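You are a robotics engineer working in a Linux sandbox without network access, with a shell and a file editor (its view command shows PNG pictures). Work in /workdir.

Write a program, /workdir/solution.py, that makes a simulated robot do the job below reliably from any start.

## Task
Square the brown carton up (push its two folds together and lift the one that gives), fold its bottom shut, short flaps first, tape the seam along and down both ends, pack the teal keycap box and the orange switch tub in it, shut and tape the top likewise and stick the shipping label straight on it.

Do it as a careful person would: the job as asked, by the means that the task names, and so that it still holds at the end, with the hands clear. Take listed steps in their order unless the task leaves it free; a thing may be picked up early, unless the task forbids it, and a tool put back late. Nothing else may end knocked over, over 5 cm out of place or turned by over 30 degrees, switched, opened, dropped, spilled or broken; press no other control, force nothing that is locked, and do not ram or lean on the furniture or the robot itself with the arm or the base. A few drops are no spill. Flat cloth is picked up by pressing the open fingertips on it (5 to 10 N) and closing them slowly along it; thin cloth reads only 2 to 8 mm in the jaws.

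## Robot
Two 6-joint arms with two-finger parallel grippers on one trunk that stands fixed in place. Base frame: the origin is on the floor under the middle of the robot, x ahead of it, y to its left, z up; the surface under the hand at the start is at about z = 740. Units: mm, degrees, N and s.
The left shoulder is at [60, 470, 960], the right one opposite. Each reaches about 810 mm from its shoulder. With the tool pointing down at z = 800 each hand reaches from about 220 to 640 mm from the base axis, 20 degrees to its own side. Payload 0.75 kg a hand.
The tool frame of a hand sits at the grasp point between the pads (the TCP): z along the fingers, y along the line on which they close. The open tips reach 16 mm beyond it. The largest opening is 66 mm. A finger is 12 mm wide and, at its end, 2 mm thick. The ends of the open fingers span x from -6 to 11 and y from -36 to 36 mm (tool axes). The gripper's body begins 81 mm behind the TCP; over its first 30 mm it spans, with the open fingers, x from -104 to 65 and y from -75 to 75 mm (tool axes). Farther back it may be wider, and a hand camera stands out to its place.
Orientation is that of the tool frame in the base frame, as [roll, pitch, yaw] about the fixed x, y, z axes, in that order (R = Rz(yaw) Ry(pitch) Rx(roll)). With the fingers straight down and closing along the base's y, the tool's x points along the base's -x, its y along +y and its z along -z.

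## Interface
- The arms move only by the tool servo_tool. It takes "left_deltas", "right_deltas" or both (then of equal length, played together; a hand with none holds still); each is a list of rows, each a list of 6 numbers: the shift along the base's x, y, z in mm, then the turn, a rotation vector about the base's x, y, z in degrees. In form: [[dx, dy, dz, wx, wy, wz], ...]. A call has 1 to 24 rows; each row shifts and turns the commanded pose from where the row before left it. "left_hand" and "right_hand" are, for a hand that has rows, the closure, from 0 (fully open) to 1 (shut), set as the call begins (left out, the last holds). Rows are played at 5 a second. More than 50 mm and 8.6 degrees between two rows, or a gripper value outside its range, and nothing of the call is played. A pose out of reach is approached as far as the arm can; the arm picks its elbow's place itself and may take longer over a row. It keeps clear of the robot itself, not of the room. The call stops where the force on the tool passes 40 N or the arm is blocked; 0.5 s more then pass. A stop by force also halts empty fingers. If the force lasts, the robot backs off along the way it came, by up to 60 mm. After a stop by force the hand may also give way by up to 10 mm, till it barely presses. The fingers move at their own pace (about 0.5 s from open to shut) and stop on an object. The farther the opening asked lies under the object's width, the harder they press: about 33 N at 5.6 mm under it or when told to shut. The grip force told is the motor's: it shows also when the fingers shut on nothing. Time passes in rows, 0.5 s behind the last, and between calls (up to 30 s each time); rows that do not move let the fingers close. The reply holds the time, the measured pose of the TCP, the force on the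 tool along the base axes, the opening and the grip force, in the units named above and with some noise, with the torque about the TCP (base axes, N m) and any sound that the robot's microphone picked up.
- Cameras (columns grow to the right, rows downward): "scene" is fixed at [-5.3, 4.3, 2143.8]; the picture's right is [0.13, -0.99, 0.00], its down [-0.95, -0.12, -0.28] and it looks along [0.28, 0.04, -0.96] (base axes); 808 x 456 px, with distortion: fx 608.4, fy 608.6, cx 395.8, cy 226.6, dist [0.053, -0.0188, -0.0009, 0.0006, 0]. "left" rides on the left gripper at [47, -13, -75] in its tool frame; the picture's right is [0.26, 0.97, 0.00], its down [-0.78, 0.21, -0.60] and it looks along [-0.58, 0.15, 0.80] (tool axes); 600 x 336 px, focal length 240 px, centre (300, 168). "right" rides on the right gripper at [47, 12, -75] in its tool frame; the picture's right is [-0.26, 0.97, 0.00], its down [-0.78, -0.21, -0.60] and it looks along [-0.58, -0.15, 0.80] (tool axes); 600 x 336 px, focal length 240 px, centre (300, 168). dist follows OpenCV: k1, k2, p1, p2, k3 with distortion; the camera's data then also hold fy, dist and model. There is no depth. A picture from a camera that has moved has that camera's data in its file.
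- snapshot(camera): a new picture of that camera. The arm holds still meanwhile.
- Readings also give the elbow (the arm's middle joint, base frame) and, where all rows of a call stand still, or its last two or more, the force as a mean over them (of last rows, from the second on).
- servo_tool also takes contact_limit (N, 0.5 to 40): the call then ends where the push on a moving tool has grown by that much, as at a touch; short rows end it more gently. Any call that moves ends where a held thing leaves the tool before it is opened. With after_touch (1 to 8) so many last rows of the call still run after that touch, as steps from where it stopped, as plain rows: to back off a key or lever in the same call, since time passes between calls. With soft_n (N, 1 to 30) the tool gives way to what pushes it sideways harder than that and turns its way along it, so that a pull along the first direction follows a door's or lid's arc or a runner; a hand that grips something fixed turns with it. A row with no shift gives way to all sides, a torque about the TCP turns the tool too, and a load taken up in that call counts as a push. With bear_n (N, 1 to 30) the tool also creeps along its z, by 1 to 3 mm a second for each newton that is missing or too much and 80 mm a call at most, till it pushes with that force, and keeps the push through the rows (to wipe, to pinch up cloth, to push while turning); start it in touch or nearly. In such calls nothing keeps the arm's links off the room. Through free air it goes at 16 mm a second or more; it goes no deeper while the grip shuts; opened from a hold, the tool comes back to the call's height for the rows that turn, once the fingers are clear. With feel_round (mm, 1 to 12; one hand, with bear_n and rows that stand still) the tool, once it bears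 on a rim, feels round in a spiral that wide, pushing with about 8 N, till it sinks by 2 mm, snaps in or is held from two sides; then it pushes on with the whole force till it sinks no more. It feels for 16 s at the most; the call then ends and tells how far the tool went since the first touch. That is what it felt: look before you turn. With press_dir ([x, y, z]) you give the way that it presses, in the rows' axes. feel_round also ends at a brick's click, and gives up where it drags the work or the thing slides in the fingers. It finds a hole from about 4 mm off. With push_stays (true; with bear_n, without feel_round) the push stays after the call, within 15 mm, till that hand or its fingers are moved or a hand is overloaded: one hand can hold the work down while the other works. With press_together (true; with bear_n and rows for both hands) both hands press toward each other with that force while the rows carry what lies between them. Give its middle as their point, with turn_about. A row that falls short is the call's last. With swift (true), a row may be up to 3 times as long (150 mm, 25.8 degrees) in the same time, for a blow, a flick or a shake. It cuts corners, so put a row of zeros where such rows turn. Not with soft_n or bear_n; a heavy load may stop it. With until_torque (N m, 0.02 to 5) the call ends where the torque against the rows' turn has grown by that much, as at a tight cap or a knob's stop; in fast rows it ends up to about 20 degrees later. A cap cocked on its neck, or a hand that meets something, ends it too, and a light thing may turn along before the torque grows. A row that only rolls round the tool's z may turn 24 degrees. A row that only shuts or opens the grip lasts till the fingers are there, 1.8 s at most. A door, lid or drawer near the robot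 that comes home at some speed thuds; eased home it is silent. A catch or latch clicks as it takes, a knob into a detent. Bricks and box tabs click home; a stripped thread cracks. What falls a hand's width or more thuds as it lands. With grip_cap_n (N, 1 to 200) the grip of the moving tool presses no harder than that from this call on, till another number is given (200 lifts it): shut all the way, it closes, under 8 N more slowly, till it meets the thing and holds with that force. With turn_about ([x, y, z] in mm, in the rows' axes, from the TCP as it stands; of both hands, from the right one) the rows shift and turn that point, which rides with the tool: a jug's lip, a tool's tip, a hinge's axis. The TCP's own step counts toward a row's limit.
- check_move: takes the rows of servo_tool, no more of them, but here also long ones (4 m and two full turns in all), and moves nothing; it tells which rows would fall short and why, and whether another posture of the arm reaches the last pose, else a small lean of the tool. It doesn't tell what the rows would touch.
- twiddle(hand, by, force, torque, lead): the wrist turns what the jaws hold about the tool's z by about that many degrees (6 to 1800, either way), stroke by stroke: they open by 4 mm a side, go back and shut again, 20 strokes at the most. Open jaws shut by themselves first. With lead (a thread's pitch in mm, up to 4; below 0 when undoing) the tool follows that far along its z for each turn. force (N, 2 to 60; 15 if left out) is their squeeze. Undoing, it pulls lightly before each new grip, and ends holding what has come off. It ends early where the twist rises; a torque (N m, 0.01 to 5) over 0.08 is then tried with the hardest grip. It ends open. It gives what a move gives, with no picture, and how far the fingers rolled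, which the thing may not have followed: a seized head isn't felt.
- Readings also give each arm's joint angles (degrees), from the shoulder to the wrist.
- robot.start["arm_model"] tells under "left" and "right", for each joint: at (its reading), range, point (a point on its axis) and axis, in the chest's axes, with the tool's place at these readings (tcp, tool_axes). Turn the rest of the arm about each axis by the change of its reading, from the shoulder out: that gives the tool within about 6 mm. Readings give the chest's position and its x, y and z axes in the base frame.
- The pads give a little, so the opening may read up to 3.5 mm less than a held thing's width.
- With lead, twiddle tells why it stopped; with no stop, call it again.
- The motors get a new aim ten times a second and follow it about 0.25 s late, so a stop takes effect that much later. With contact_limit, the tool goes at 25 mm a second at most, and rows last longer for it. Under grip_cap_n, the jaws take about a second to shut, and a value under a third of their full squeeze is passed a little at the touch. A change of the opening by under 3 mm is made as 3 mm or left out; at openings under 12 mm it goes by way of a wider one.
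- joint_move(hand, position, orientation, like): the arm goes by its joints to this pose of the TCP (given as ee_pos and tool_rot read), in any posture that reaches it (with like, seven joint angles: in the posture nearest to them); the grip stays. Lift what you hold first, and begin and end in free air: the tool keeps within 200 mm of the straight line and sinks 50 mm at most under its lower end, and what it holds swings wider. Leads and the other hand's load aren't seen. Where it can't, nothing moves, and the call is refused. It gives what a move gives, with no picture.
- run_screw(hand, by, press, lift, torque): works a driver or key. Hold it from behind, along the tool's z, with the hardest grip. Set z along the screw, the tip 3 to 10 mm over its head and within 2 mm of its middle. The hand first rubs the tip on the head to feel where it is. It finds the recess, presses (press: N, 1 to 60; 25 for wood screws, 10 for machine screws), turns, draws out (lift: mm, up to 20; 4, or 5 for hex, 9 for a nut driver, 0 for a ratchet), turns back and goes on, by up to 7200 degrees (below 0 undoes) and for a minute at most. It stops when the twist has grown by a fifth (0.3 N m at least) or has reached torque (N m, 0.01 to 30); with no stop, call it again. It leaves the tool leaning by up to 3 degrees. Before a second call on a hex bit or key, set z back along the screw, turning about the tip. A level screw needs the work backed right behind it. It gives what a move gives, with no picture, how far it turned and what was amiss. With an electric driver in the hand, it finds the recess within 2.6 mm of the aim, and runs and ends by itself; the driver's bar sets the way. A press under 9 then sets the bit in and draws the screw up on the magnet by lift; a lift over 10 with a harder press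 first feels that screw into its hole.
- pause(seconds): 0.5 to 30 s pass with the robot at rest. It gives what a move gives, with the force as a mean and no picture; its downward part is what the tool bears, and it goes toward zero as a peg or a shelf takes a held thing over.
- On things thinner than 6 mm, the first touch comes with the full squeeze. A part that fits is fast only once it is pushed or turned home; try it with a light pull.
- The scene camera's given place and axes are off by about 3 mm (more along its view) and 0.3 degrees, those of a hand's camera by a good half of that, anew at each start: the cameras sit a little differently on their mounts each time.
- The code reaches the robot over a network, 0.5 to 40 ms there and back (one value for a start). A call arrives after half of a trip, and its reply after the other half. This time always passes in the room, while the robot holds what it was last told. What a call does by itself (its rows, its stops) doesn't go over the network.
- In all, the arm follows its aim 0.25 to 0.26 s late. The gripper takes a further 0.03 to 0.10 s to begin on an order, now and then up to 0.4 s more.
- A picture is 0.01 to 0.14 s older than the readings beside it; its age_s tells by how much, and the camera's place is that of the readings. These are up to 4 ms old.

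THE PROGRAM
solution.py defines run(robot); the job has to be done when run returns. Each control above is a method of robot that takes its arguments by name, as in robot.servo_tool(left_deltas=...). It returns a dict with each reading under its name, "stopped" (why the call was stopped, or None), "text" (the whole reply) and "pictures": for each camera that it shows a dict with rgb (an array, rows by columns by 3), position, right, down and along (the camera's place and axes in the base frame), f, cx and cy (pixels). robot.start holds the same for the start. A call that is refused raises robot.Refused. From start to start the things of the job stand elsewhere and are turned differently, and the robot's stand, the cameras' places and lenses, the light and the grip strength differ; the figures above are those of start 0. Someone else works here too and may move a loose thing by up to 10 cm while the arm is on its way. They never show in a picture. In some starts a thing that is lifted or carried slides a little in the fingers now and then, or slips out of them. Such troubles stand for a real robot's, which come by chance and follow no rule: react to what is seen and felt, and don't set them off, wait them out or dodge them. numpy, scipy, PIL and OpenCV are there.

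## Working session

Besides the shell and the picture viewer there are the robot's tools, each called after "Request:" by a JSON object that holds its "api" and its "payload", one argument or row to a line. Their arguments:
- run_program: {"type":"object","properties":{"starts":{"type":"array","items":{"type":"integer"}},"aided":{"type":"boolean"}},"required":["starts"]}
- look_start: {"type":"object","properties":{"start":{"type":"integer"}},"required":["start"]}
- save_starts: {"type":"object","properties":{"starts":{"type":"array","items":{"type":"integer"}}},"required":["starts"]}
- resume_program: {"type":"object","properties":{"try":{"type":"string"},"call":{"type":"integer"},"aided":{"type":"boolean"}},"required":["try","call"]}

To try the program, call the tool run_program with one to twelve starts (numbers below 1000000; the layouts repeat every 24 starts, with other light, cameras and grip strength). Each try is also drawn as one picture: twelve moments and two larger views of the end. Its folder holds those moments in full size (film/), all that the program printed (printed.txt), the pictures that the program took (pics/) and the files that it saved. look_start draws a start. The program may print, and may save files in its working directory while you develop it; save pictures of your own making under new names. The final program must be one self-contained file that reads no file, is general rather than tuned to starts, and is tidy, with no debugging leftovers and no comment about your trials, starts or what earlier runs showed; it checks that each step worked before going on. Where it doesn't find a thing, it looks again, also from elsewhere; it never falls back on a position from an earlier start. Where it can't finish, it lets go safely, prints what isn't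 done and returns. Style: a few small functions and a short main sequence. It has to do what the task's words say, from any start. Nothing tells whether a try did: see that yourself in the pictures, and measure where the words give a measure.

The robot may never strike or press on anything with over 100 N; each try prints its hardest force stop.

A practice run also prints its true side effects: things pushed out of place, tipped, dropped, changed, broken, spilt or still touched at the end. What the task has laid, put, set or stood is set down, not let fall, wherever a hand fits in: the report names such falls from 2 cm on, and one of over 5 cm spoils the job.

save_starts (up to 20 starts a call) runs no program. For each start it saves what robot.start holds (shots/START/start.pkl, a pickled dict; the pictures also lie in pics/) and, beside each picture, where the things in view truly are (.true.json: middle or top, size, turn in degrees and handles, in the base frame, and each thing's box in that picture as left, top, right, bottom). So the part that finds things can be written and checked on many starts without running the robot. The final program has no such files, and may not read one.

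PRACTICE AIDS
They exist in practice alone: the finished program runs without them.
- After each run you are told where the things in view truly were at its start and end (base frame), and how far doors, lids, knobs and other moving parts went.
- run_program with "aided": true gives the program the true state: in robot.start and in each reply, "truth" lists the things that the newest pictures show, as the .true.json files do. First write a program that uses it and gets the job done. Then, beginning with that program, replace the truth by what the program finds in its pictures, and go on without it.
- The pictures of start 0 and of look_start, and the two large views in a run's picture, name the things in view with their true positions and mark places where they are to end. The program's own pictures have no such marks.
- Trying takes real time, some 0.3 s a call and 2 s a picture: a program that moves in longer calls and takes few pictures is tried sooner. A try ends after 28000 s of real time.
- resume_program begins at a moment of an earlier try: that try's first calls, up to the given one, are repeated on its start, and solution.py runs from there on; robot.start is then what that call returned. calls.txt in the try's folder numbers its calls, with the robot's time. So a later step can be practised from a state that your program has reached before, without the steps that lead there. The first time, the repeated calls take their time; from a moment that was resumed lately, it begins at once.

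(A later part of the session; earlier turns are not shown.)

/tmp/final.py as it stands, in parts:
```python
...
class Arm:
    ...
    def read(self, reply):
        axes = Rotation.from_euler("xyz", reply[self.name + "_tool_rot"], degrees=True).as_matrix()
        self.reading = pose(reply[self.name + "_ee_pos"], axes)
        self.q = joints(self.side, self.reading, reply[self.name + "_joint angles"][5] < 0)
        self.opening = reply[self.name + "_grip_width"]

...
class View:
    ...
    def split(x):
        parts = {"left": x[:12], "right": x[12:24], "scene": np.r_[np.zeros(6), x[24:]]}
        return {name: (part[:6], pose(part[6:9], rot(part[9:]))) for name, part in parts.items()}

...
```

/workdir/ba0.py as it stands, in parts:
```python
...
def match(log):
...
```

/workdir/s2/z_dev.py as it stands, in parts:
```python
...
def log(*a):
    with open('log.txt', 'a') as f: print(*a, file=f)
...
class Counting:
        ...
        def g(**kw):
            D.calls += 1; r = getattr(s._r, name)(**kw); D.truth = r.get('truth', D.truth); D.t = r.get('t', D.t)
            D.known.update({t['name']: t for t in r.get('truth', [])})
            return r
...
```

```bash
cd /workdir; sed -n '/STAGE tape_seam/,$p' runs/106_start78/log.txt | tac | sed '/STAGE tape_seam/q' | tac | cut -c1-170 | grep -v "plan \|route " | head -90
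```

```text
== STAGE tape_seam call 675 t 1119 cpu 130 grip 33.5 MB 314
 #676 views_of_carton:1069 l[ 345  244 1083] e[ 1 -1 -1] F[ 0  0 -2] w65.7    
 #677 views_of_carton:1069 r[ 343  -94 1082] e[ 0  0 -2] F[-6 -5 -4] w66.1    
 #678 views_of_carton:1069    
 #679 PIC 127 scene
 #680 PIC 128 left
 #681 PIC 129 right
carton #681 P127 q0.22 [372  76  49   0  90  90  90  90] 
find label m0.06 q0.19 [466  10] -132
site labelling_scores:2337 [332. 110.] 40 margins [10] score 8 here -12
 #682 slide_shut:1622 l[360 216 893] e[ 1 -1 -1] F[2 0 2] w65.7    
 #683 slide_shut:1622 r[386 -65 894] e[ 1 -1 -1] F[1 0 2] w66.1    
 #684 slide_shut:1623 l[365 204 814] e[1 0 0] F[-3  3  3] w65.7 r[380 -50 814] e[ 0  2 -1] F[-5 -5  3] w66.1    
 #685 slide_shut:1624 l[345 225 814] e[-1 -3 -1] F[ 4 -1 -6] w66.1 r[317  -8 813] e[ 0  0 -1] F[ 7  4 -4] w66.1    
 #686 slide_shut:1625 l[342 252 893] e[ 2  1 -2] F[ 0  0 -4] w65.7 r[324 -32 893] e[ 1 -1 -1] F[-1 -1 -5] w66.1    
 #687 views_of_carton:1069 l[ 307  288 1077] e[ 2  0 -1] F[ 0 -1 -3] w65.7    
 #688 views_of_carton:1069 r[ 294 -101 1048] e[ 1  0 -2] F[ 0  0 -4] w66.1    
 #689 views_of_carton:1069    
 #690 PIC 130 scene
 #691 PIC 131 left
 #692 PIC 132 right
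carton #692 P130 q0.23 [333 111  40   0  90  90  90  90] 
site labelling_scores:2337 [333.2 110.5] 40 margins [10] score 10 here 10
 #693 take_label:2344 r[529 -10 933] e[-1 -1  1] F[-12  -9  -1] w66.1    
 #694 take_label:2344    
 #695 PIC 133 scene
 #696 PIC 134 right
find label m0.49 q0.11 [659 193] -175
 #697 park:677 l[ 311  447 1041] e[ 1 -1 -2] F[ 4 -1  3] w65.7    
 #698 park:677 r[ 277 -572 1003] e[ 0 -1 -2] F[ 4 -1  1] w66.1    
 #699 overviews:942 l[ 327  536 1004] e[ 0  0 -2] F[ 0 -1  1] w65.7    
 #700 overviews:942    
 #701 PIC 135 scene
 #702 PIC 136 left
 #703 park:677 l[ 311  447 1040] e[ 2 -1 -2] F[ 0  0 -4] w65.7    
 #704 overviews:942 r[ 317 -367 1008] e[ 1  0 -2] F[-5 -2 -3] w66.1    
 #705 overviews:942    
 #706 PIC 137 scene
 #707 PIC 138 right
 #708 park:677 r[ 277 -571 1003] e[ 0  0 -2] F[ 4 -1  1] w66.1    
 #709 overviews:942 l[ 357  307 1009] e[ 1  0 -1] F[-5  2 -2] w65.7    
 #710 overviews:942    
 #711 PIC 139 scene
 #712 PIC 140 left
 #713 park:677 l[ 311  447 1042] e[ 1 -1 -1] F[4 0 2] w65.7    
 #714 overviews:942 r[ 333 -116 1010] e[ 0  1 -1] F[-4 -6 -2] w66.1    
 #715 overviews:942    
 #716 PIC 141 scene
 #717 PIC 142 right
 #718 park:677 r[ 276 -570 1004] e[-1  1 -2] F[ 4 -1  2] w66.1    
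find label m0.67 q0.24 [468 -66] -40
 #719 take_label:2347 r[ 458 -350  940] e[  83 -293   74] F[-5 -3  0] w21.7    
 #720 take_label:2347 r[375 -57 866] e[ 0  0 -1] F[-3 -7  1] w21.7    
 #721 take_label:2348 r[376 -55 827] e[0 2 0] F[-2 -4  2] w21.7    
 #722 take_label:2349 r[375 -58 825] e[ 0 -1 -1] F[-2 -7  2] w21.7    
 #723 take_label:2349 r[374 -57 826] e[-1  0 -1] F[ 3  8 -4] w21.7    
 #724 take_label:2349 r[376 -56 828] e[0 1 1] F[-2 -7  3] w21.7    
 #725 take_label:2350 r[415 -62 824] e[ 2 -1  1] F[-4 -6  2] w21.7    
 #726 take_label:2351 r[412 -61 822] e[-1 -1 -2] F[ 3  7 -4] w21.7    
 #727 take_label:2351 r[412 -60 823] e[-1  1  0] F[ 3  7 -3] w21.7    
 #728 take_label:2351 r[413 -61 825] e[0 0 1] F[-4 -7  3] w21.7    
 #729 take_label:2352 r[414 -61 825] e[1 0 1] F[-2 -6  2] w0.0    
 #730 take_label:2355 r[408 -56 845] e[ 19 -15 -59] F[ 0 -1 -5] w0.0    
 #731 take_label:2355 r[401 -51 866] e[ 12 -11 -37] F[ 0  0 -4] w0.0    
 #732 take_label:2355 r[394 -45 889] e[  5  -5 -15] F[ 1  0 -4] w0.0    
 #733 take_label:2355 r[389 -41 904] e[ 1 -1  0] F[ 0 -1 -4] w0.0    
 #734 hover_over_carton:1251 r[315  -6 965] e[-44 -63  19] F[-4 -5  0] w0.0    
 #735 hover_over_carton:1251 r[ 325   74 1040] e[-34  19  94] F[-5 -8 -2] w0.0    
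 #736 hover_over_carton:1251 r[360  55 945] e[ 1  0 -1] F[0 2 2] w0.0    
 #737 views_of_carton:1069 l[ 306  289 1078] e[1 0 0] F[-4  1 -3] w65.7    
 #738 views_of_carton:1069    
 #739 PIC 143 scene
 #740 PIC 144 left
carton #740 P143 q0.25 [333 110  39   0  90  90  90  90] 
 #741 measure_label:2362 l[ 385  200 1051] e[ 0 -1 -1] F[-5  2 -1] w65.7    
 #742 measure_label:2362    
 #743 PIC 145 scene
 #744 PIC 146 left
label in hand [ 0.8 -4.7 -8.7  4.6 11.2] 0.12
TROUBLE stick_label the label does not show in the fingers #744 [('lay_label', 2394), ('measure_label', 2373)]
 #745 withdraw:1119 l[ 386  200 1051] e[ 1 -2  0] F[-7  3 -1] w65.7    
 #746 draw_back:1110 l[ 419  248 1120] e[1 0 0] F[-8  2 -4] w65.7    
 #747 draw_back:1110 r[349 -21 985] e[ 0 -1 -3] F[ 4  6 -1] w0.0    
 #748 views_of_carton:1069 l[ 308  288 1076] e[ 2  0 -3] F[ 6 -2  1] w65.7    
 #749 views_of_carton:1069 r[ 294 -100 1048] e[ 0  0 -2] F[ 0  0 -4] w66.1    
 #750 views_of_carton:1069    
 #751 PIC 147 scene
 #752 PIC 148 left
 #753 PIC 149 right
carton #753 P147 q0.24 [333 110  40   0  90  90  90  90] 
```

View /workdir/runs/106_start78/film.png

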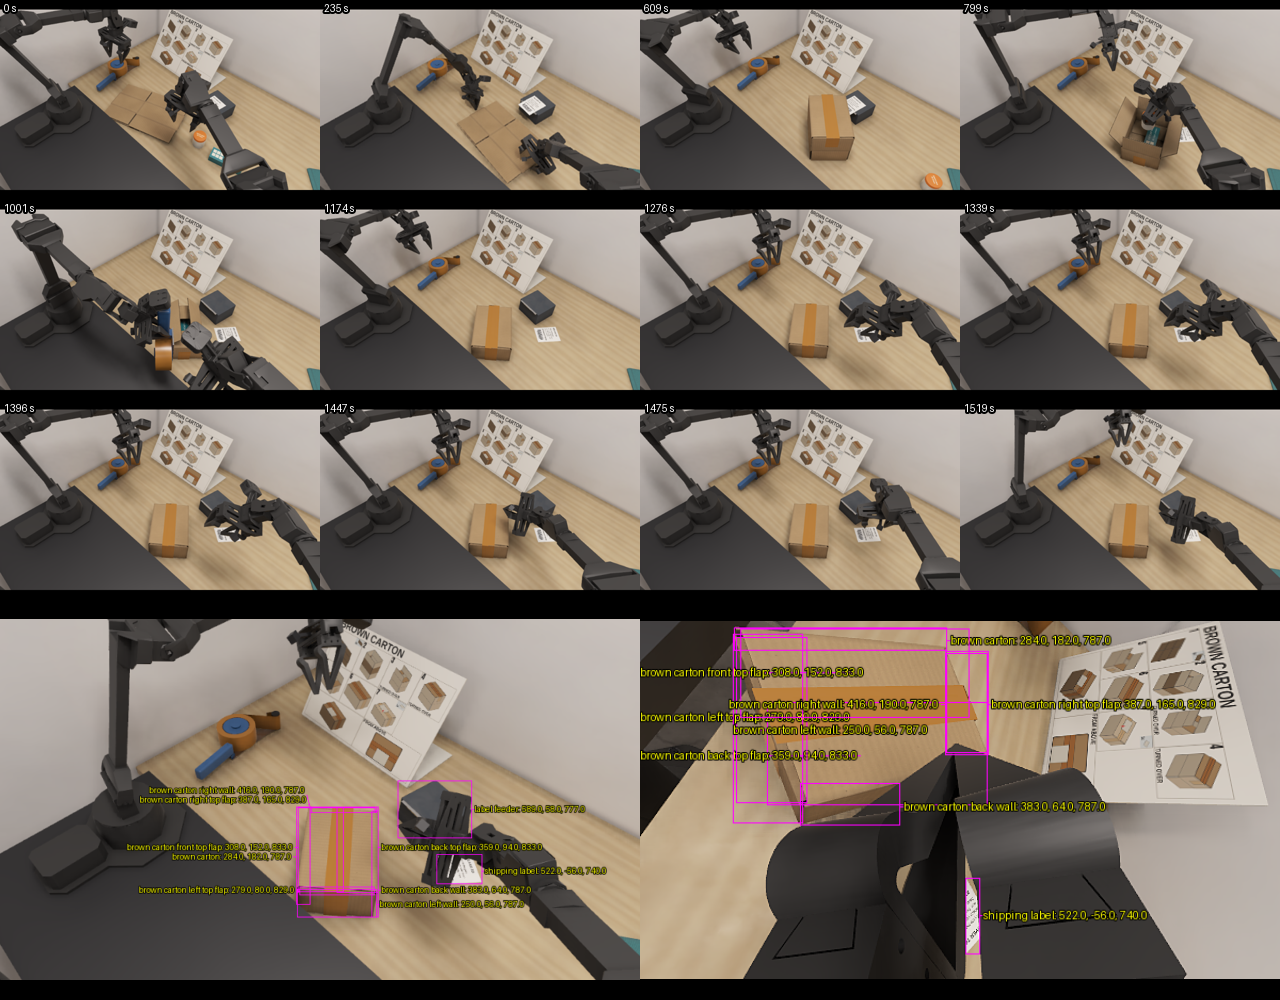

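```bash
cd /workdir && sed -n '/STAGE tape_seam/,/STAGE fill/p' runs/106_start78/log.txt | sed '/STAGE fill/q' | cut -c1-150 | grep -v " plan \| route \|PIC.*\(left\|right\)\|views_of_carton" | head -60; cat sh.py
```

```text
== STAGE tape_seam call 378 t 624 cpu 70 grip 33.5 MB 314
site turning_scores:2226 [368.  35.] 5 margins [14, 14] score 9 here -63
 #379 slide_shut:1622 l[373 199 972] e[-1  1 -2] F[ 6 -3  0] w65.7    
 #380 slide_shut:1622 r[384 -70 974] e[-2  0  0] F[-7 -6 -2] w66.1    
 #381 slide_shut:1623 l[378 186 894] e[0 0 0] F[-5  3  0] w65.7 r[379 -56 894] e[0 2 0] F[-6 -6  0] w66.1    
 #382 slide_shut:1624 l[424 141 892] e[-21  25  -2] F[-6  5  0] w65.7 r[321 -57 893] e[28 -7 -1] F[ 4  3 -1] w66.1    
 #383 slide_shut:1624 l[443 116 893] e[-2  0 -1] F[-7  6  0] w66.1 r[296 -52 892] e[ 2 -1 -2] F[ 3  3 -3] w66.1    
 #384 slide_shut:1625 l[454 140 972] e[ 0  2 -2] F[ 0  0 -3] w65.7 r[289 -75 973] e[ 1 -1 -1] F[ 0  0 -4] w66.1    
 #388 PIC 70 scene
carton #390 P70 q0.26 [368  35   7   0  90  90  90  90] 
site turning_scores:2226 [368.   35.3] 7 margins [14, 14] score 9 here 9
 #391 turn_over:2244 l[351 165 967] e[-1  0 -2] F[1 0 2] w65.7    
 #392 turn_over:2244 r[385 -94 968] e[0 0 0] F[1 0 2] w66.1    
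 #393 turn_over:2245 l[355 134 847] e[-1  0 -2] F[-4  2  2] w65.7 r[380 -62 848] e[-1  0  0] F[-5 -3  3] w66.1    
 #394 turn_over:2246 l[358 130 847] e[ 2  5 -1] F[-7 20  6] w65.7 r[383 -59 847] e[ 3 -5 -1] F[ -4 -21   4] w65.7    
 #395 turn_over:2247 l[357 129 911] e[-2  5 93] F[ 3 11 -2] w65.7 r[382 -59 909] e[ 0 -6 91] F[  9 -10  -5] w66.1    
 #396 turn_over:2247 l[361 130 912] e[ 2  5 93] F[-4 16  1] w65.7 r[386 -56 913] e[ 4 -3 94] F[ -4 -17   3] w66.1    
 #397 turn_over:2247 l[359 129 914] e[ 0  4 96] F[ 4 13 -6] w65.7 r[386 -58 915] e[ 4 -5 97] F[  9 -10  -4] w66.1    
 #398 turn_over:2247 l[358 129 815] e[-1  4 -3] F[-6 19  5] w65.7 r[383 -58 814] e[ 1 -5 -4] F[ -4 -21   4] w66.1    
 #399 turn_over:2248 l[356 132 804] e[-2  1 -2] F[ 3 -2 -6] w65.7 r[381 -59 805] e[-1  0 -1] F[ 5  4 -5] w66.1    
 #400 turn_over:2249 l[353 165 923] e[-1  1 -2] F[ 4 -1 -4] w65.7 r[386 -93 923] e[ 0  0 -2] F[ 6  3 -3] w66.1    
 #404 PIC 73 scene
carton #406 P73 q0.31 [375  37   7   0   2   0  -2   2] 
 #407 stage:2590    
== STAGE turn_over call 407 t 704 cpu 92 grip 33.5 MB 314
site folding_scores:1849 [356.  50.] 26 margins [15] score 9 here 1
 #408 swivel:1590 l[363 112 943] e[-1 -1  0] F[-4  6  0] w39.9    
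 #409 swivel:1591 l[364 113 872] e[-1  0 -1] F[1 0 2] w39.9    
 #410 swivel:1592 l[364 113 872] e[-1  0 -1] F[1 0 5] w2.3    
 #411 swivel:1593 l[322 120 872] e[ 1  1 -1] F[ 6 -6  0] w2.3    
 #412 swivel:1594 l[321 120 872] e[ 0  1 -1] F[ 4 -5 -1] w30.4    
 #413 swivel:1595 l[319 120 942] e[-1  1 -2] F[ 0  0 -3] w30.4    
 #417 PIC 76 scene
carton #419 P76 q0.31 [356  51  25  -1   0  -2   1   0] 
site folding_scores:1849 [356.  50.] 26 margins [15] score 9 here 9
 #420 push_flaps:1746 l[331 110 954] e[-1  1 -1] F[0 0 2] w0.0    
 #421 push_flaps:1746 r[382  -1 954] e[-3 -1 -1] F[-8 -9 -1] w0.0    
 #422 push_flaps:1747 l[333 108 912] e[ 1 -4  8] F[ 0  0 11] w0.0 r[382  -1 905] e[-4  2  0] F[1 2 3] w0.0    
 #423 push_flaps:1749 l[321 131 909] e[ 1 -5  6] F[ 5 -7  3] w0.0 r[391 -21 907] e[-6  7  3] F[ 6 12  0] w0.0    
 #424 push_flaps:1749 l[313 149 900] e[ 0 -3  2] F[ 5 -8  1] w0.0 r[400 -38 901] e[-5  5  1] F[ 5 11  1] w0.0    
 #425 push_flaps:1749 l[306 162 888] e[ 0 -2  0] F[ 7 -7  0] w0.0 r[406 -52 892] e[-5  5  2] F[ 4 11  0] w0.0    
 #426 push_flaps:1749 l[302 171 877] e[ 1 -3  3] F[ 1 -4  5] w0.0 r[410 -61 881] e[-5  6  6] F[-1  3  8] w0.0    
 #427 push_flaps:1749 l[300 177 858] e[ 0 -2  1] F[ 0 -2  7] w0.0 r[415 -69 860] e[-3  4  3] F[-3  0  5] w0.0    
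 #428 push_flaps:1750    
 #429 push_flaps:1750 l[312 148 953] e[-2 -1 -1] F[ 0  0 -4] w0.0 r[403 -42 954] e[-1  0 -2] F[ 0  0 -3] w0.0    
 #433 PIC 79 scene
carton #435 P79 q0.33 [356  51  25  -1   1 -41   0 -40] 
 #436 carry:1285 r[ 401 -319  873] e[ 0  1 -1] F[1 0 3] w65.7    
 #437 carry:1285    
 #438 PIC 82 scene
find keycap box m0.76 q0.28 [ 319 -318] 0
 #440 carry:1285 r[ 321 -316  814] e[-1  1 -2] F[ 6  3 -2] w65.7    
 #441 carry:1285 r[ 323 -319  816] e[ 0 -1  0] F[-5 -1  1] w65.7    
 #442 carry:1285 r[ 323 -318  815] e[ 1  0 -1] F[ 6  1 -3] w65.7    
find keycap box m0.64 q0.26 [ 318 -317] 0
still keycap box 1.0
 #444 take_hold:1223 r[ 324 -317  771] e[1 1 0] F[2 0 2] w65.7    
 #445 take_hold:1226 r[ 323 -317  771] e[0 1 0] F[0 0 3] w48.3    
 #446 carry:1292 r[ 323 -318  819] e[ 0  0 -1] F[ 0  0 -5] w48.3    
 #447 hover_over_carton:1251 r[ 406  -10 1043] e[ 55 -65 140] F[-2 -4 -1] w48.3    
# sh.py RUN_START indices [cols scale] : montage of a run's pictures; env M=1 draws the carton known at the next picture; Z zooms the scene
import os
from off import *
a=sys.argv[1:]; n,s=a[0].split('_'); d='runs/%03d_start%s'%(int(n),s); P=pickle.load(open(d+'/dump.pkl','rb'))['pics']
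idx=eval('list(range(len(P)))[%s]'%a[1]) if ':' in a[1] else eval('[%s]'%a[1])
cols=int(a[2]) if len(a)>2 else 3; sc=float(a[3]) if len(a)>3 else .9; o=[]; rig=fake_rig()
for i,v in zip(idx,views_of(d,rig,idx)):
    dashes=None
    if os.environ.get('M'):
        nxt=next((p['carton'] for p in P[i+1:] if p['carton'] and p['call']>P[i]['call']+3),P[-1]['carton']); top,p=nxt
        dashes=Carton(level(*p[:3]),top).model(p[None])[0][0]
    im=draw(v,dashes,mask=False)
    if v.name=='scene':
        c=v.project(vec(400,60,860)); k=v.focal[0]/norm(origin(v.pose)-[400,60,860])*float(os.environ.get('Z',1.5))
        im=cv2.warpAffine(im,np.array([[k,0,c[0]-300*k],[0,k,c[1]-168*k]]),(600,336),flags=cv2.INTER_CUBIC|cv2.WARP_INVERSE_MAP)
    o.append(im)
cv2.imwrite('v/a.png',mont(o,cols,sc,['%d %s #%d'%(i%len(P),P[i]['cam'],P[i]['call']) for i in idx]))
```

```bash
cd /workdir && python3 sh.py 106_78 67,70,72,73,75,76 3 0.75; grep "find label\|furniture" runs/106_start78/log.txt | head -3
```

```text
furniture 198.0 752.0 666.0
find label m0.86 q0.54 [555  68] -11
find label m0.06 q0.19 [466  10] -132
```

View /workdir/v/a.png

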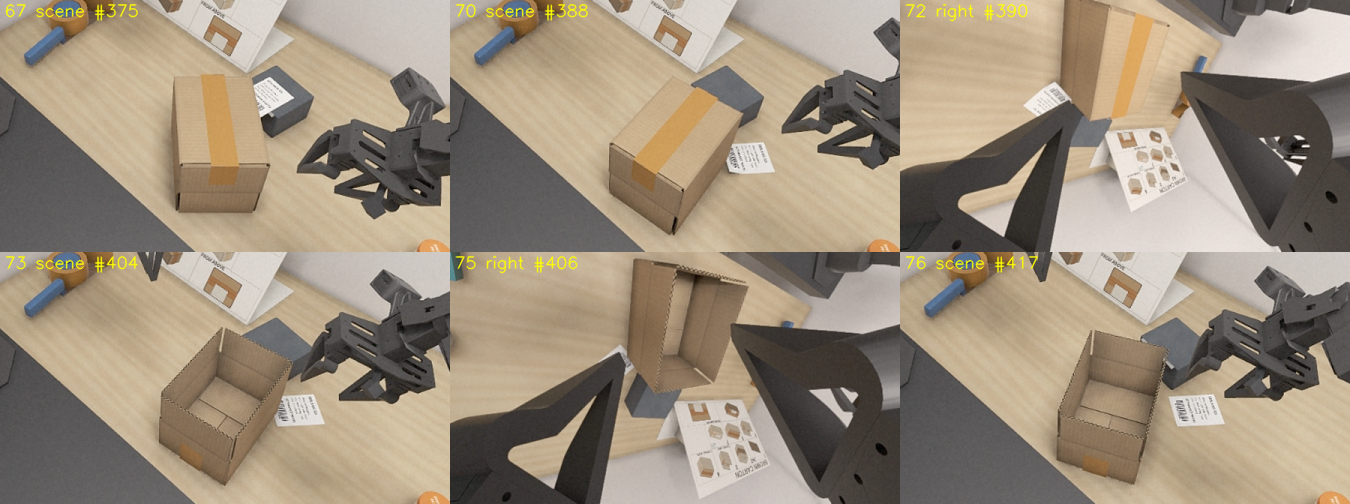

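```bash
cd /workdir && grep -n "TROUBLE\|STAGE\|^site\|^gun\|^tape\|^label\|^rolls" runs/106_start90/log.txt | cut -c1-150; n=$(grep -n -m1 "runs off" runs/106_start90/log.txt | cut -d: -f1); head -$n runs/106_start90/log.txt | grep "roller\|^carton" | tail -18 | cut -c1-120;  n=$(grep -n "runs off" runs/106_start90/log.txt | tail -1 | cut -d: -f1); head -$n runs/106_start90/log.txt | grep "roller\|^carton" | tail -18 | cut -c1-120
```

```text
78:== STAGE survey call 69 t 113 cpu 24 grip 0.2 MB 333
92:TROUBLE clear_table a move fell short: stopped in row 4 (right hand): the held thing left the tool #78 [('set_aside', 1331), ('carry', 1292)]
187:== STAGE clear_table call 157 t 219 cpu 30 grip 21.5 MB 333
195:site squaring_scores:1389 [366.  85.] -100 margins [15, 18, 19, 18, 11, 11] score 9 here -1025
214:site squaring_scores:1389 [366.  85.] -100 margins [15, 18, 19, 18, 11, 11] score 9 here -1000
229:site squaring_scores:1389 [366.  85.] -100 margins [15, 18, 19, 18, 11, 11] score 9 here 9
280:== STAGE square_up call 230 t 340 cpu 42 grip 21.5 MB 333
303:== STAGE stand_up call 247 t 378 cpu 45 grip 21.5 MB 333
330:site folding_scores:1849 [370.  50.] 26 margins [16] score 10 here -1024
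347:site folding_scores:1849 [370.  50.] 26 margins [16] score 10 here 9
396:== STAGE fold_flaps call 320 t 499 cpu 56 grip 21.5 MB 333
397:site taping_scores:1918 [370.  65.] 42 margins [18, 10] score 9 here -1004
412:site taping_scores:1918 [370.  65.] 42 margins [18, 10] score 9 here 9
457:gun q0.44 [-3.   0.8  1.1  0.1 -6.6  0.1]
567:tape [79 83 58 60 65 63 61 58 56 57 54 47 43 42] [0.7 0.7 0.7 0.2 0.2]
569:== STAGE tape_seam call 430 t 698 cpu 76 grip 21.5 MB 333
570:site turning_scores:2226 [382.  35.] 10 margins [14, 14] score 10 here -55
586:site turning_scores:2226 [382.  35.] 10 margins [14, 14] score 10 here 9
609:== STAGE turn_over call 459 t 772 cpu 93 grip 21.5 MB 333
610:site folding_scores:1849 [370.  50.] 26 margins [15] score 10 here 3
627:site folding_scores:1849 [370.  50.] 26 margins [15] score 10 here 10
740:== STAGE fill call 556 t 891 cpu 107 grip 21.5 MB 333
762:site folding_scores:1849 [370.  50.] 26 margins [15] score 10 here 9
784:site folding_scores:1849 [370.  50.] 26 margins [15] score 10 here 9
831:== STAGE fold_flaps call 626 t 996 cpu 115 grip 21.5 MB 333
832:site taping_scores:1918 [382.  65.] 42 margins [10, 10] score 9 here -1004
847:site taping_scores:1918 [382.  65.] 42 margins [10, 10] score 9 here 5
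890:gun q0.43 [-3.5  0.8 -4.6  1.1 -4.4 -0.4]
966:TROUBLE tape_seam the tape gun runs off the seam #715 [('tape_seam', 2196), ('run_tape', 2156)]
980:site taping_scores:1918 [382.  65.] 42 margins [10, 10] score 9 here 6
1025:gun q0.44 [-6.   0.1 -4.6  0.3 -3.5  0. ]
1099:TROUBLE tape_seam the tape gun runs off the seam #804 [('tape_seam', 2196), ('run_tape', 2156)]
1113:site taping_scores:1918 [382.  65.] 42 margins [10, 10] score 9 here 6
1158:gun q0.43 [-5.7  1.1 -1.3 -0.1 -5.4 -0.1]
1272:tape [60 65 60 61 62 62 62 59 57 53 50 56 38 37] [0.3 0.4 0.7 0.2 0.2]
1274:== STAGE tape_seam call 916 t 1504 cpu 167 grip 21.6 MB 333
1285:site labelling_scores:2337 [358. 170.] 56 margins [6] score 1 here -37
1301:site labelling_scores:2337 [358. 170.] 56 margins [6] score 5 here 4
1337:label in hand [-4.2  0.6  3.7 -2.   4.3] 0.42
1338:rolls [  -4.4    6.6  -13.8   15.8 -999.    15.9]
1390:label [ -5.  29. -77.] -3.0
1392:== STAGE stick_label call 1006 t 1638 cpu 184 grip 21.6 MB 333
1396:== STAGE park call 1009 t 1642 cpu 184 grip 21.6 MB 333
 roller (-130, -44, -4, 0, 0.0, '') [-133.    6.  -50.] -4  w21.8
 roller (-128, -44, 1, 0, 4.0, '') [-118.    3.  -51.] 0  w21.8
 roller (-118, -44, 1, 0, 4.0, '') [-121.    5.  -51.] 2  w22.1
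 roller (-121, -44, 1, 0, 4.0, '') [-115.    3.  -48.] 1  w22.1
 roller (-115, -44, 1, 0, 4.0, '') [-121.    4.  -52.] 3  w22.4
 roller (-121, -26, 1, 0, 4.0, '') [-122.    4.  -33.] 2  w22.8
 roller (-122, -44, 1, 0, 5.0, '') [-120.    3.  -49.] 1  w23.1
 roller (-120, -26, 1, 0, 5.0, ' rip, snap, rip') [-120.    5.  -32.] 1  w23.4
 roller (-120, -44, 1, 0, 5.5, ' rip') [-120.    3.  -49.] 2  w23.8
 roller (-120, -28, 1, 0, 5.5, '') [-118.    5.  -34.] 1  w23.8
 roller (-118, -14, 1, 0, 5.5, '') [-118.    6.  -19.] 1  w23.8
 roller (-119, -2, 1, 0, 5.5, '') [-118.    5.   -8.] 0  w23.8
 roller (-126, 2, -4, 0, 0.0, '') [-127.    7.   -3.] -4  w22.1
 roller (-126, 26, -4, 0, 0.0, '') [-128.    7.   21.] -4  w22.1
 roller (-94, 26, -4, 0, 0.0, '') [-95.   8.  18.] -4  w22.1
 roller (-92, 10, -4, 9, 0.0, '') [-99.   1.  10.] -3  w22.1
 roller (-75, 9, 0, 12, 1.0, '') [-82.   1.   9.] 1  w22.1
 roller (-25, 10, 9, 17, 1.0, ' snap') [-26.  17. -12.] 9  w21.8
 roller (-140, 20, -4, 0, 0.0, '') [-141.    7.   16.] -4  w21.8
 roller (-130, -44, -4, 0, 0.0, '') [-132.    7.  -49.] -4  w21.8
 roller (-128, -44, 1, 0, 4.0, '') [-118.    4.  -51.] -1  w21.8
 roller (-118, -44, 1, 0, 4.0, '') [-120.    5.  -50.] 2  w22.1
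 roller (-120, -44, 1, 0, 4.0, '') [-115.    4.  -44.] 0  w22.1
 roller (-115, -44, 1, 0, 4.0, '') [-120.    5.  -51.] 2  w22.4
 roller (-120, -26, 1, 0, 4.0, '') [-121.    5.  -31.] 2  w22.8
 roller (-121, -44, 1, 0, 5.0, ' rip') [-120.    5.  -50.] 2  w23.4
 roller (-120, -44, 1, 0, 5.5, ' snap, rip') [-120.    5.  -50.] 1  w23.8
 roller (-120, -28, 1, 0, 5.5, ' snap, rip') [-119.    6.  -32.] 1  w24.1
 roller (-119, -14, 1, 0, 5.5, '') [-117.    5.  -19.] 1  w24.1
 roller (-119, -2, 1, 0, 5.5, '') [-118.    6.   -7.] 1  w24.4
 roller (-126, 2, -4, 0, 0.0, '') [-127.    6.   -1.] -4  w22.1
 roller (-126, 26, -4, 0, 0.0, '') [-128.    6.   22.] -4  w22.1
 roller (-94, 26, -4, 0, 0.0, '') [-94.   7.  20.] -4  w22.1
 roller (-92, 10, -4, 9, 0.0, '') [-101.    1.   11.] -3  w22.1
 roller (-75, 9, 0, 12, 1.0, '') [-95.   4.  11.] 2  w21.8
 roller (-25, 10, 9, 17, 1.0, ' snap') [-21.  20. -19.] 9  w21.8
```

```bash
cd /workdir && n=$(grep -n -m1 "runs off" runs/104_start27/log.txt | cut -d: -f1); head -$n runs/104_start27/log.txt | grep -B1 "^ roller" | tail -14 | cut -c1-150; grep "STAGE tape" runs/104_start27/log.txt | head -1; n=$(grep -n -m1 "runs off" runs/106_start90/log.txt | cut -d: -f1);  head -$n runs/106_start90/log.txt | grep -A14 -B9 "^ roller (-25" | tail -24| cut -c1-130; for d in runs/10[456]_start*; do echo -n "${d:5} g$(grep 'STAGE tape' $d/log.txt | head -1 | sed 's/.*grip //; s/ MB.*//') "; grep "^ roller (\(-25\|85\), " $d/log.txt | sed -E 's/.*\) \[ *(.*)\] .*/\1/; s/\] .*//; s/\. */,/g' | tr '\n' ' '; echo; done
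```

```text
 roller (-126, 26, -4, 0, 0.0, '') [-127.    8.   15.] -5 T[-132.   10.   11.]-4 w21.9
 #642 tape_near_end:2071 l[ 296  -73 1041] e[-4  0 -8] F[  3 -13  -2] w21.9 slip[ 5 -5 -5]    C335,92,45 btf=90 bw=91 ftf=90 ltf=90 lw=88 rtf=90
 roller (-94, 26, -4, 0, 0.0, '') [-96.   7.  18.] -4 T[-99.   8.  15.]-4 w21.9
 #643 tape_near_end:2071 l[ 296  -74 1034] e[-5 -3  1] F[ 1 -4  4] w21.9 slip[ 3 -5 -5]   ['heard: rip'] C335,92,45 btf=90 bw=91 ftf=90 ltf=90 lw=88 r
 roller (-92, 10, -4, 9, 0.0, ' rip') [-98.   2.  10.] -3 T[-100.    9.    8.]-4 w21.9
--
 #646 run_tape:2096 l[ 319  -52 1036] e[-3 -2  1] F[ 0 -7  8] w21.9 slip[ 2 -5 -4]   ['heard: rip'] C335,92,45 btf=90 bw=91 ftf=90 ltf=90 lw=88 rtf=90
 roller (-75, 9, 0, 12, 1.0, ' rip') [-78.   1.  10.] 0 T[-78.   9.   8.]-1 w21.9
 #647 run_tape:2096 l[ 375    3 1039] e[-4 -2 -1] F[ 1 -5 10] w21.9 slip[ 1 -5 -4]   ['heard: rip'] C335,92,45 btf=90 bw=91 ftf=90 ltf=90 lw=88 rtf=90
 roller (-25, 10, 9, 17, 1.0, ' rip') [-29.   3.   9.] 9 T[-31.  15.   8.]9 w21.9
 #648 run_tape:2096 l[ 424   57 1029] e[ -3   4 -10] F[ 0 -1  5] w21.9 slip[-12  -4  -1]   ['heard: snap'] C335,92,45 btf=90 bw=91 ftf=90 ltf=90 lw=88
 roller (40, 10, 10, 17, 1.0, ' snap') [43. 11.  0.] 10 T[40. 57. 11.]10 w21.9
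 #649 run_tape:2096 l[ 457   91 1023] e[ -5   3 -17] F[-7  4 -3] w21.9 slip[-16  -3  -1]    C335,92,45 btf=90 bw=91 ftf=90 ltf=90 lw=88 rtf=90
 roller (85, 10, 11, 17, 1.0, '') [87. 16. -6.] 10 T[86. 71. 10.]11 w21.9
== STAGE tape_seam call 372 t 603 cpu 69 grip 21.5 MB 316
 #693 tape_near_end:2130 l[ 272  -37 1042] e[-4  1 -8] F[  1 -11  -2] w22.1    
 roller (-94, 26, -4, 0, 0.0, '') [-95.   8.  18.] -4  w22.1
 #694 tape_near_end:2130 l[ 273  -39 1035] e[-5 -3  1] F[ 1 -7  8] w22.1    
 roller (-92, 10, -4, 9, 0.0, '') [-99.   1.  10.] -3  w22.1
 #695 run_tape:2152 r[419  97 908] e[-4  0 -3] F[ 0  0 -4] w60.1    
 #696 park:677 r[ 274 -572 1007] e[-3 -1  1] F[ 4 -1  1] w66.0    
 #697 run_tape:2155 l[ 295  -18 1037] e[-5 -2  0] F[ 0 -7  8] w22.1    
 roller (-75, 9, 0, 12, 1.0, '') [-82.   1.   9.] 1  w22.1
 #698 run_tape:2155 l[ 356   39 1018] e[ -5   3 -23] F[ 0 -4  0] w21.8   ['heard: snap'] 
 roller (-25, 10, 9, 17, 1.0, ' snap') [-26.  17. -12.] 9  w21.8
 #699 withdraw:1119 r[ 273 -572 1006] e[-5 -1  0] F[ 4 -1  1] w66.0    
 #700 draw_back:1110 l[ 355   39 1097] e[ -1   1 -10] F[ 1  0 -8] w21.8    
 #701 draw_back:1110 r[ 263 -571 1095] e[-4 -3  0] F[ 1  1 -3] w66.0    
 #702 park:677 r[ 272 -576 1005] e[-5 -5  0] F[ 0 -1  2] w66.0    
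 route lower_gun:1969 l 4 16
 #703 lower_gun:1969 l[420 416 970] e[-5  1 -5] F[ 0 -1 -1] w21.8    
 #704 lower_gun:1970 l[469 451 912] e[ -30 -102  149] F[-8 -1 -3] w21.8    
 #705 lower_gun:1970 l[527 536 893] e[ 28 -17 129] F[-8  0 -2] w21.8    
 #706 lower_gun:1970 l[506 558 817] e[ 7  5 54] F[0 0 0] w21.8    
 #707 lower_gun:1970 l[496 553 762] e[-3 -1 -1] F[0 0 3] w21.8    
 #708 let_go:1232 l[496 552 762] e[-3 -1 -2] F[0 0 1] w49.8    
 #709 let_go:1233 l[496 552 861] e[-3 -1 -3] F[ 0 -1 -3] w49.8    
 plan overviews:942 l 19
 #710 overviews:942 l[340 544 993] e[ 13   6 -13] F[5 1 1] w65.7    
104_start24 g33.4 -19,-2,8, 91,3,8, -23,2,5, 87,3,5, 
104_start26 g33.6 -28,0,13, 83,1,13, -28,-0,10, 83,3,11, 
104_start27 g21.5 -30,-1,12, 83,1,12, -29,3,9, 87,16,-6, -30,2,10, 82,6,10, 
104_start29 g26.5 -28,-0,10, 82,-0,11, -24,-1,9, 86,-0,9, 
104_start37 g26.8 -26,1,10, 85,4,9, -23,2,8, 88,4,7, 
104_start41 g24.8 -22,-2,11, 89,2,11, -27,-1,9, 84,2,8, 
104_start42 g33.4 -26,-1,12, 86,1,12, -28,-1,10, 86,1,11, 
104_start43 g33.7 -26,-0,9, 86,3,9, -26,2,6, 86,5,5, 
104_start44 g29.7 -26,-0,9, 86,3,9, -21,1,8, 89,4,7, 
104_start45 g26.5 -29,-0,9, 80,-1,9, -29,-2,10, 83,-0,9, 
104_start46 g27.6 -25,-0,13, 88,3,12, -21,0,7, 91,4,6, 
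104_start47 g 
105_start48 g 
105_start49 g34.1 -26,-2,11, 85,1,11, -24,-0,10, 86,-2,10, 
105_start50 g 
105_start52 g28.5 -27,-4,11, 84,0,11, -27,-3,10, 86,-1,9, 
105_start54 g33.6 -27,-1,12, 83,-1,12, -26,-2,11, 82,-1,11, 
105_start55 g31.5 -20,-2,12, 92,0,13, -23,-3,12, 88,0,11, 
105_start56 g32.5 -23,-1,11, 90,3,10, -18,1,9, 93,4,8, 
105_start57 g33.7 -24,-2,11, 86,-0,11, -27,-2,8, 85,-0,8, 
105_start58 g31.7 -18,-1,10, 94,0,9, -21,2,7, 93,4,6, 
105_start59 g32.7 -21,-4,11, 89,-1,11, -22,-3,9, 92,2,9, 
105_start60 g33.8 -26,0,10, 86,3,10, -24,2,8, 86,4,8, 
105_start66 g33.5 -27,-2,13, 86,-1,12, -28,-2,10, 84,1,10, 
106_start72 g32.6 -26,-1,7, 84,3,7, -23,-1,4, 89,3,4, 
106_start73 g20.8 -29,-4,14, 84,-3,14, -27,-5,11, 85,-3,11, 
106_start74 g26.6 -26,-2,13, 87,-2,14, -27,-2,12, 84,-1,13, 
106_start75 g33.7 -26,-1,11, 85,1,11, -20,-1,9, 90,3,9, 
106_start76 g28.9 -22,-5,11, 89,-0,11, -23,-7,12, 87,-5,12, 
106_start77 g33.7 -21,1,10, 91,4,10, -27,1,8, 83,6,8, 
106_start78 g33.5 -18,-0,10, 93,3,11, -25,-0,9, 85,2,10, 
106_start85 g21.6 -23,-1,11, 87,1,10, -27,-1,9, 85,1,9, 
106_start89 g25.5 -20,-1,10, 89,2,9, -22,-0,8, 88,2,8, 
106_start90 g21.5 -31,0,12, 80,2,12, -26,17,-12, -21,20,-19, -31,2,11, 80,3,11, 
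106_start93 g34.0 -24,2,9, 87,5,9, -22,4,8, 90,8,8, 
106_start94 g33.7 -17,0,7, 94,5,7, -25,2,5, 86,5,4, 
```

```bash
cd /workdir && cat > t_r.py <<'EOF'
import glob,re,sys,numpy as np
R={170:[],98:[]}
for f in sorted(glob.glob(sys.argv[1]+'/log.txt')):
    L=open(f).read().split('\n'); g=re.findall(r'STAGE.*grip ([\d.]+)','\n'.join(L)); row=None
    for i,l in enumerate(L):
        m=re.match(r" roller \((-?\d+), (-?\d+), (-?\d+), (\d+), .*?\) \[(.*?)\] -?\d+ (T\[(.*?)\])?",l)
        if not m: continue
        key=int(m[1]),int(m[2]); a=np.array(m[5].split(),float); t=np.array(m[7].split(),float) if m[7] else a*np.nan
        if key==(-140,20): row={}; top=170 if int(re.search(r'l\[.*? (\d+)\]',L[i-1])[1])>1075 else 98
        if key[1]==-14: key='w'
        row[key]=a[1],t[1]
        if key==(85,10):
            v=np.array([row[k] for k in ('w',(-94,26),(-92,10),(-75,9),(-25,10),(40,10),(85,10))]); R[top].append(v)
            if len(sys.argv)>2: print(f[5:-8],g[-1],top,v[:,0].astype(int),np.nan_to_num(v[:,1]).astype(int))
np.set_printoptions(precision=1,suppress=True)
for top,v in R.items():
    v=np.array(v); print(top,len(v),'assumed',np.median(v[...,0],0),v[...,0].std(0),'true',np.nanmedian(v[...,1],0),np.nanstd(v[...,1],0))
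EOF
python3 t_r.py 'runs/10[45]_*' v | cut -c1-130
```

```text
104_start24 33.6 170 [ 0  2 -2 -1 -2  0  3] [-10 -11 -10  -9  -9  -7  -5]
104_start24 33.6 98 [ 1  4  2 -1  2  2  3] [-10 -11 -11 -12  -6  -7  -4]
104_start26 33.6 170 [ 1  1 -1 -2  0 -2  1] [ -8 -10 -10 -12  -8  -7  -4]
104_start26 33.6 98 [ 0  4  1 -1  0  0  3] [ -8  -8  -8 -10  -9  -8  -5]
104_start27 21.5 170 [ 2  4  1 -1 -1  0  1] [ 2  2  1 -1 -1  3  0]
104_start27 21.5 98 [ 5  7  2  1  3 11 16] [ 4  8  9  9 15 57 71]
104_start27 21.5 98 [4 8 4 1 2 3 6] [0 6 7 2 4 6 7]
104_start29 26.7 170 [ 2  4  1 -1  0 -1  0] [-4 -4 -5 -4 -4 -4 -2]
104_start29 26.7 98 [ 1  2 -2 -1 -1 -2  0] [-11  -8  -7  -4  -1  -3  -1]
104_start37 26.8 170 [4 6 4 0 1 1 4] [ 4  5  4 -1  0 -1  2]
104_start37 26.8 98 [3 6 3 0 2 4 4] [-2  5  6  3  7  9  9]
104_start41 24.8 170 [ 3  3  2 -2 -2  0  2] [ -4  -9 -10  -8  -4  -1   2]
104_start41 24.8 98 [ 1  5  1 -1 -1  1  2] [-11 -10  -8  -7   0   1   3]
104_start42 33.5 170 [ 1  2  1 -2 -1 -3  1] [3 3 2 0 2 1 4]
104_start42 33.5 98 [ 3  4 -1 -1 -1  0  1] [-2 -4 -5 -1 -1  1  2]
104_start43 33.7 170 [ 0  4  1  0  0 -1  3] [-12 -11  -9  -8  -5  -7  -3]
104_start43 33.7 98 [0 5 4 1 2 4 5] [-11  -5  -4  -7  -6  -3  -1]
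104_start44 29.8 170 [ 3  3  1  0  0 -1  3] [-3 -5 -4 -3 -5 -3 -1]
104_start44 29.8 98 [ 1  3 -1  0  1  5  4] [-6 -1 -1 -2 -1  3  2]
104_start45 26.5 170 [ 1  2  1  0  0 -1 -1] [-8 -4 -5 -6 -5 -6 -4]
104_start45 26.5 98 [-2  0  0 -2 -2 -2  0] [-5  0  1  0  0  0  4]
104_start46 27.6 170 [ 1  3  1 -1  0  1  3] [-5 -2 -6 -4 -3 -4  1]
104_start46 27.6 98 [3 3 3 0 0 2 4] [-10  -9  -5  -6  -6  -2   0]
105_start49 34.1 170 [ 0  3  0  0 -2  0  1] [-8 -5 -6 -5 -4 -3  0]
105_start49 34.1 98 [-2  2 -2 -1  0 -1 -2] [-10  -7  -6  -5  -3  -3  -4]
105_start52 28.7 170 [ 1  3 -2 -5 -4 -1  0] [ -9 -10  -9  -6  -1   3   1]
105_start52 28.7 98 [ 0  2 -3 -4 -3 -4 -1] [-10 -11 -11  -8  -4  -5  -1]
105_start54 33.7 170 [ 2  5  1  0 -1 -1 -1] [-7 -6 -4 -3 -1  0  0]
105_start54 33.7 98 [-1  0 -3 -3 -2 -2 -1] [-11 -14 -12 -12  -7  -6  -6]
105_start55 31.5 170 [ 1  2  0 -4 -2 -2  0] [ 0  2  0 -1 -2  1  4]
105_start55 31.5 98 [ 1  4 -2 -2 -3 -1  0] [-6 -7 -8 -7 -7  0  1]
105_start56 32.8 170 [ 2  4  1 -1 -1  0  3] [-6 -6 -5 -5 -2 -2  1]
105_start56 32.8 98 [ 1  4  1 -1  1  3  4] [-10  -9  -7  -9  -7  -1  -1]
105_start57 33.7 170 [ 0  0 -2 -2 -2 -4  0] [-7 -9 -9 -9 -8 -9 -7]
105_start57 33.7 98 [ 1  0 -3 -5 -2  1  0] [-10 -11 -11 -11 -10  -8  -7]
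105_start58 31.7 170 [ 2  5  0 -1 -1 -2  0] [-5 -6 -6 -5 -4 -7 -7]
105_start58 31.7 98 [1 4 2 0 2 2 4] [-12 -11  -7  -9  -6  -7  -4]
105_start59 32.8 170 [ 0  1 -3 -5 -4 -4 -1] [-7 -8 -8 -6 -2  0  1]
105_start59 32.8 98 [-1  1 -4 -3 -3 -2  2] [-11 -10 -11  -9  -4  -3   3]
105_start60 33.8 170 [ 3  3  1  0  0 -2  3] [ -6 -13 -11 -12  -6  -8  -4]
105_start60 33.8 98 [ 1  4  0 -1  2  2  4] [-9 -6 -6 -6 -2 -1  0]
105_start66 33.5 170 [ 1  2 -1 -1 -2 -1 -1] [-4 -1 -1  0  0  1  1]
105_start66 33.5 98 [ 0  2  0 -3 -2 -2  1] [-6 -3 -2 -5 -4 -4  1]
170 21 assumed [ 1.  3.  1. -1. -1. -1.  1.] [1.1 1.4 1.6 1.5 1.3 1.4 1.6] true [-6. -6. -6. -5. -4. -3.  0.] [4.1 5.  4.2 3.5 2.8
98 22 assumed [ 1.   4.   0.  -1.   0.   1.   2.5] [1.7 2.1 2.4 1.6 1.9 3.2 3.6] true [-10.   -7.5  -6.5  -6.5  -4.   -2.5   0. ] 
```

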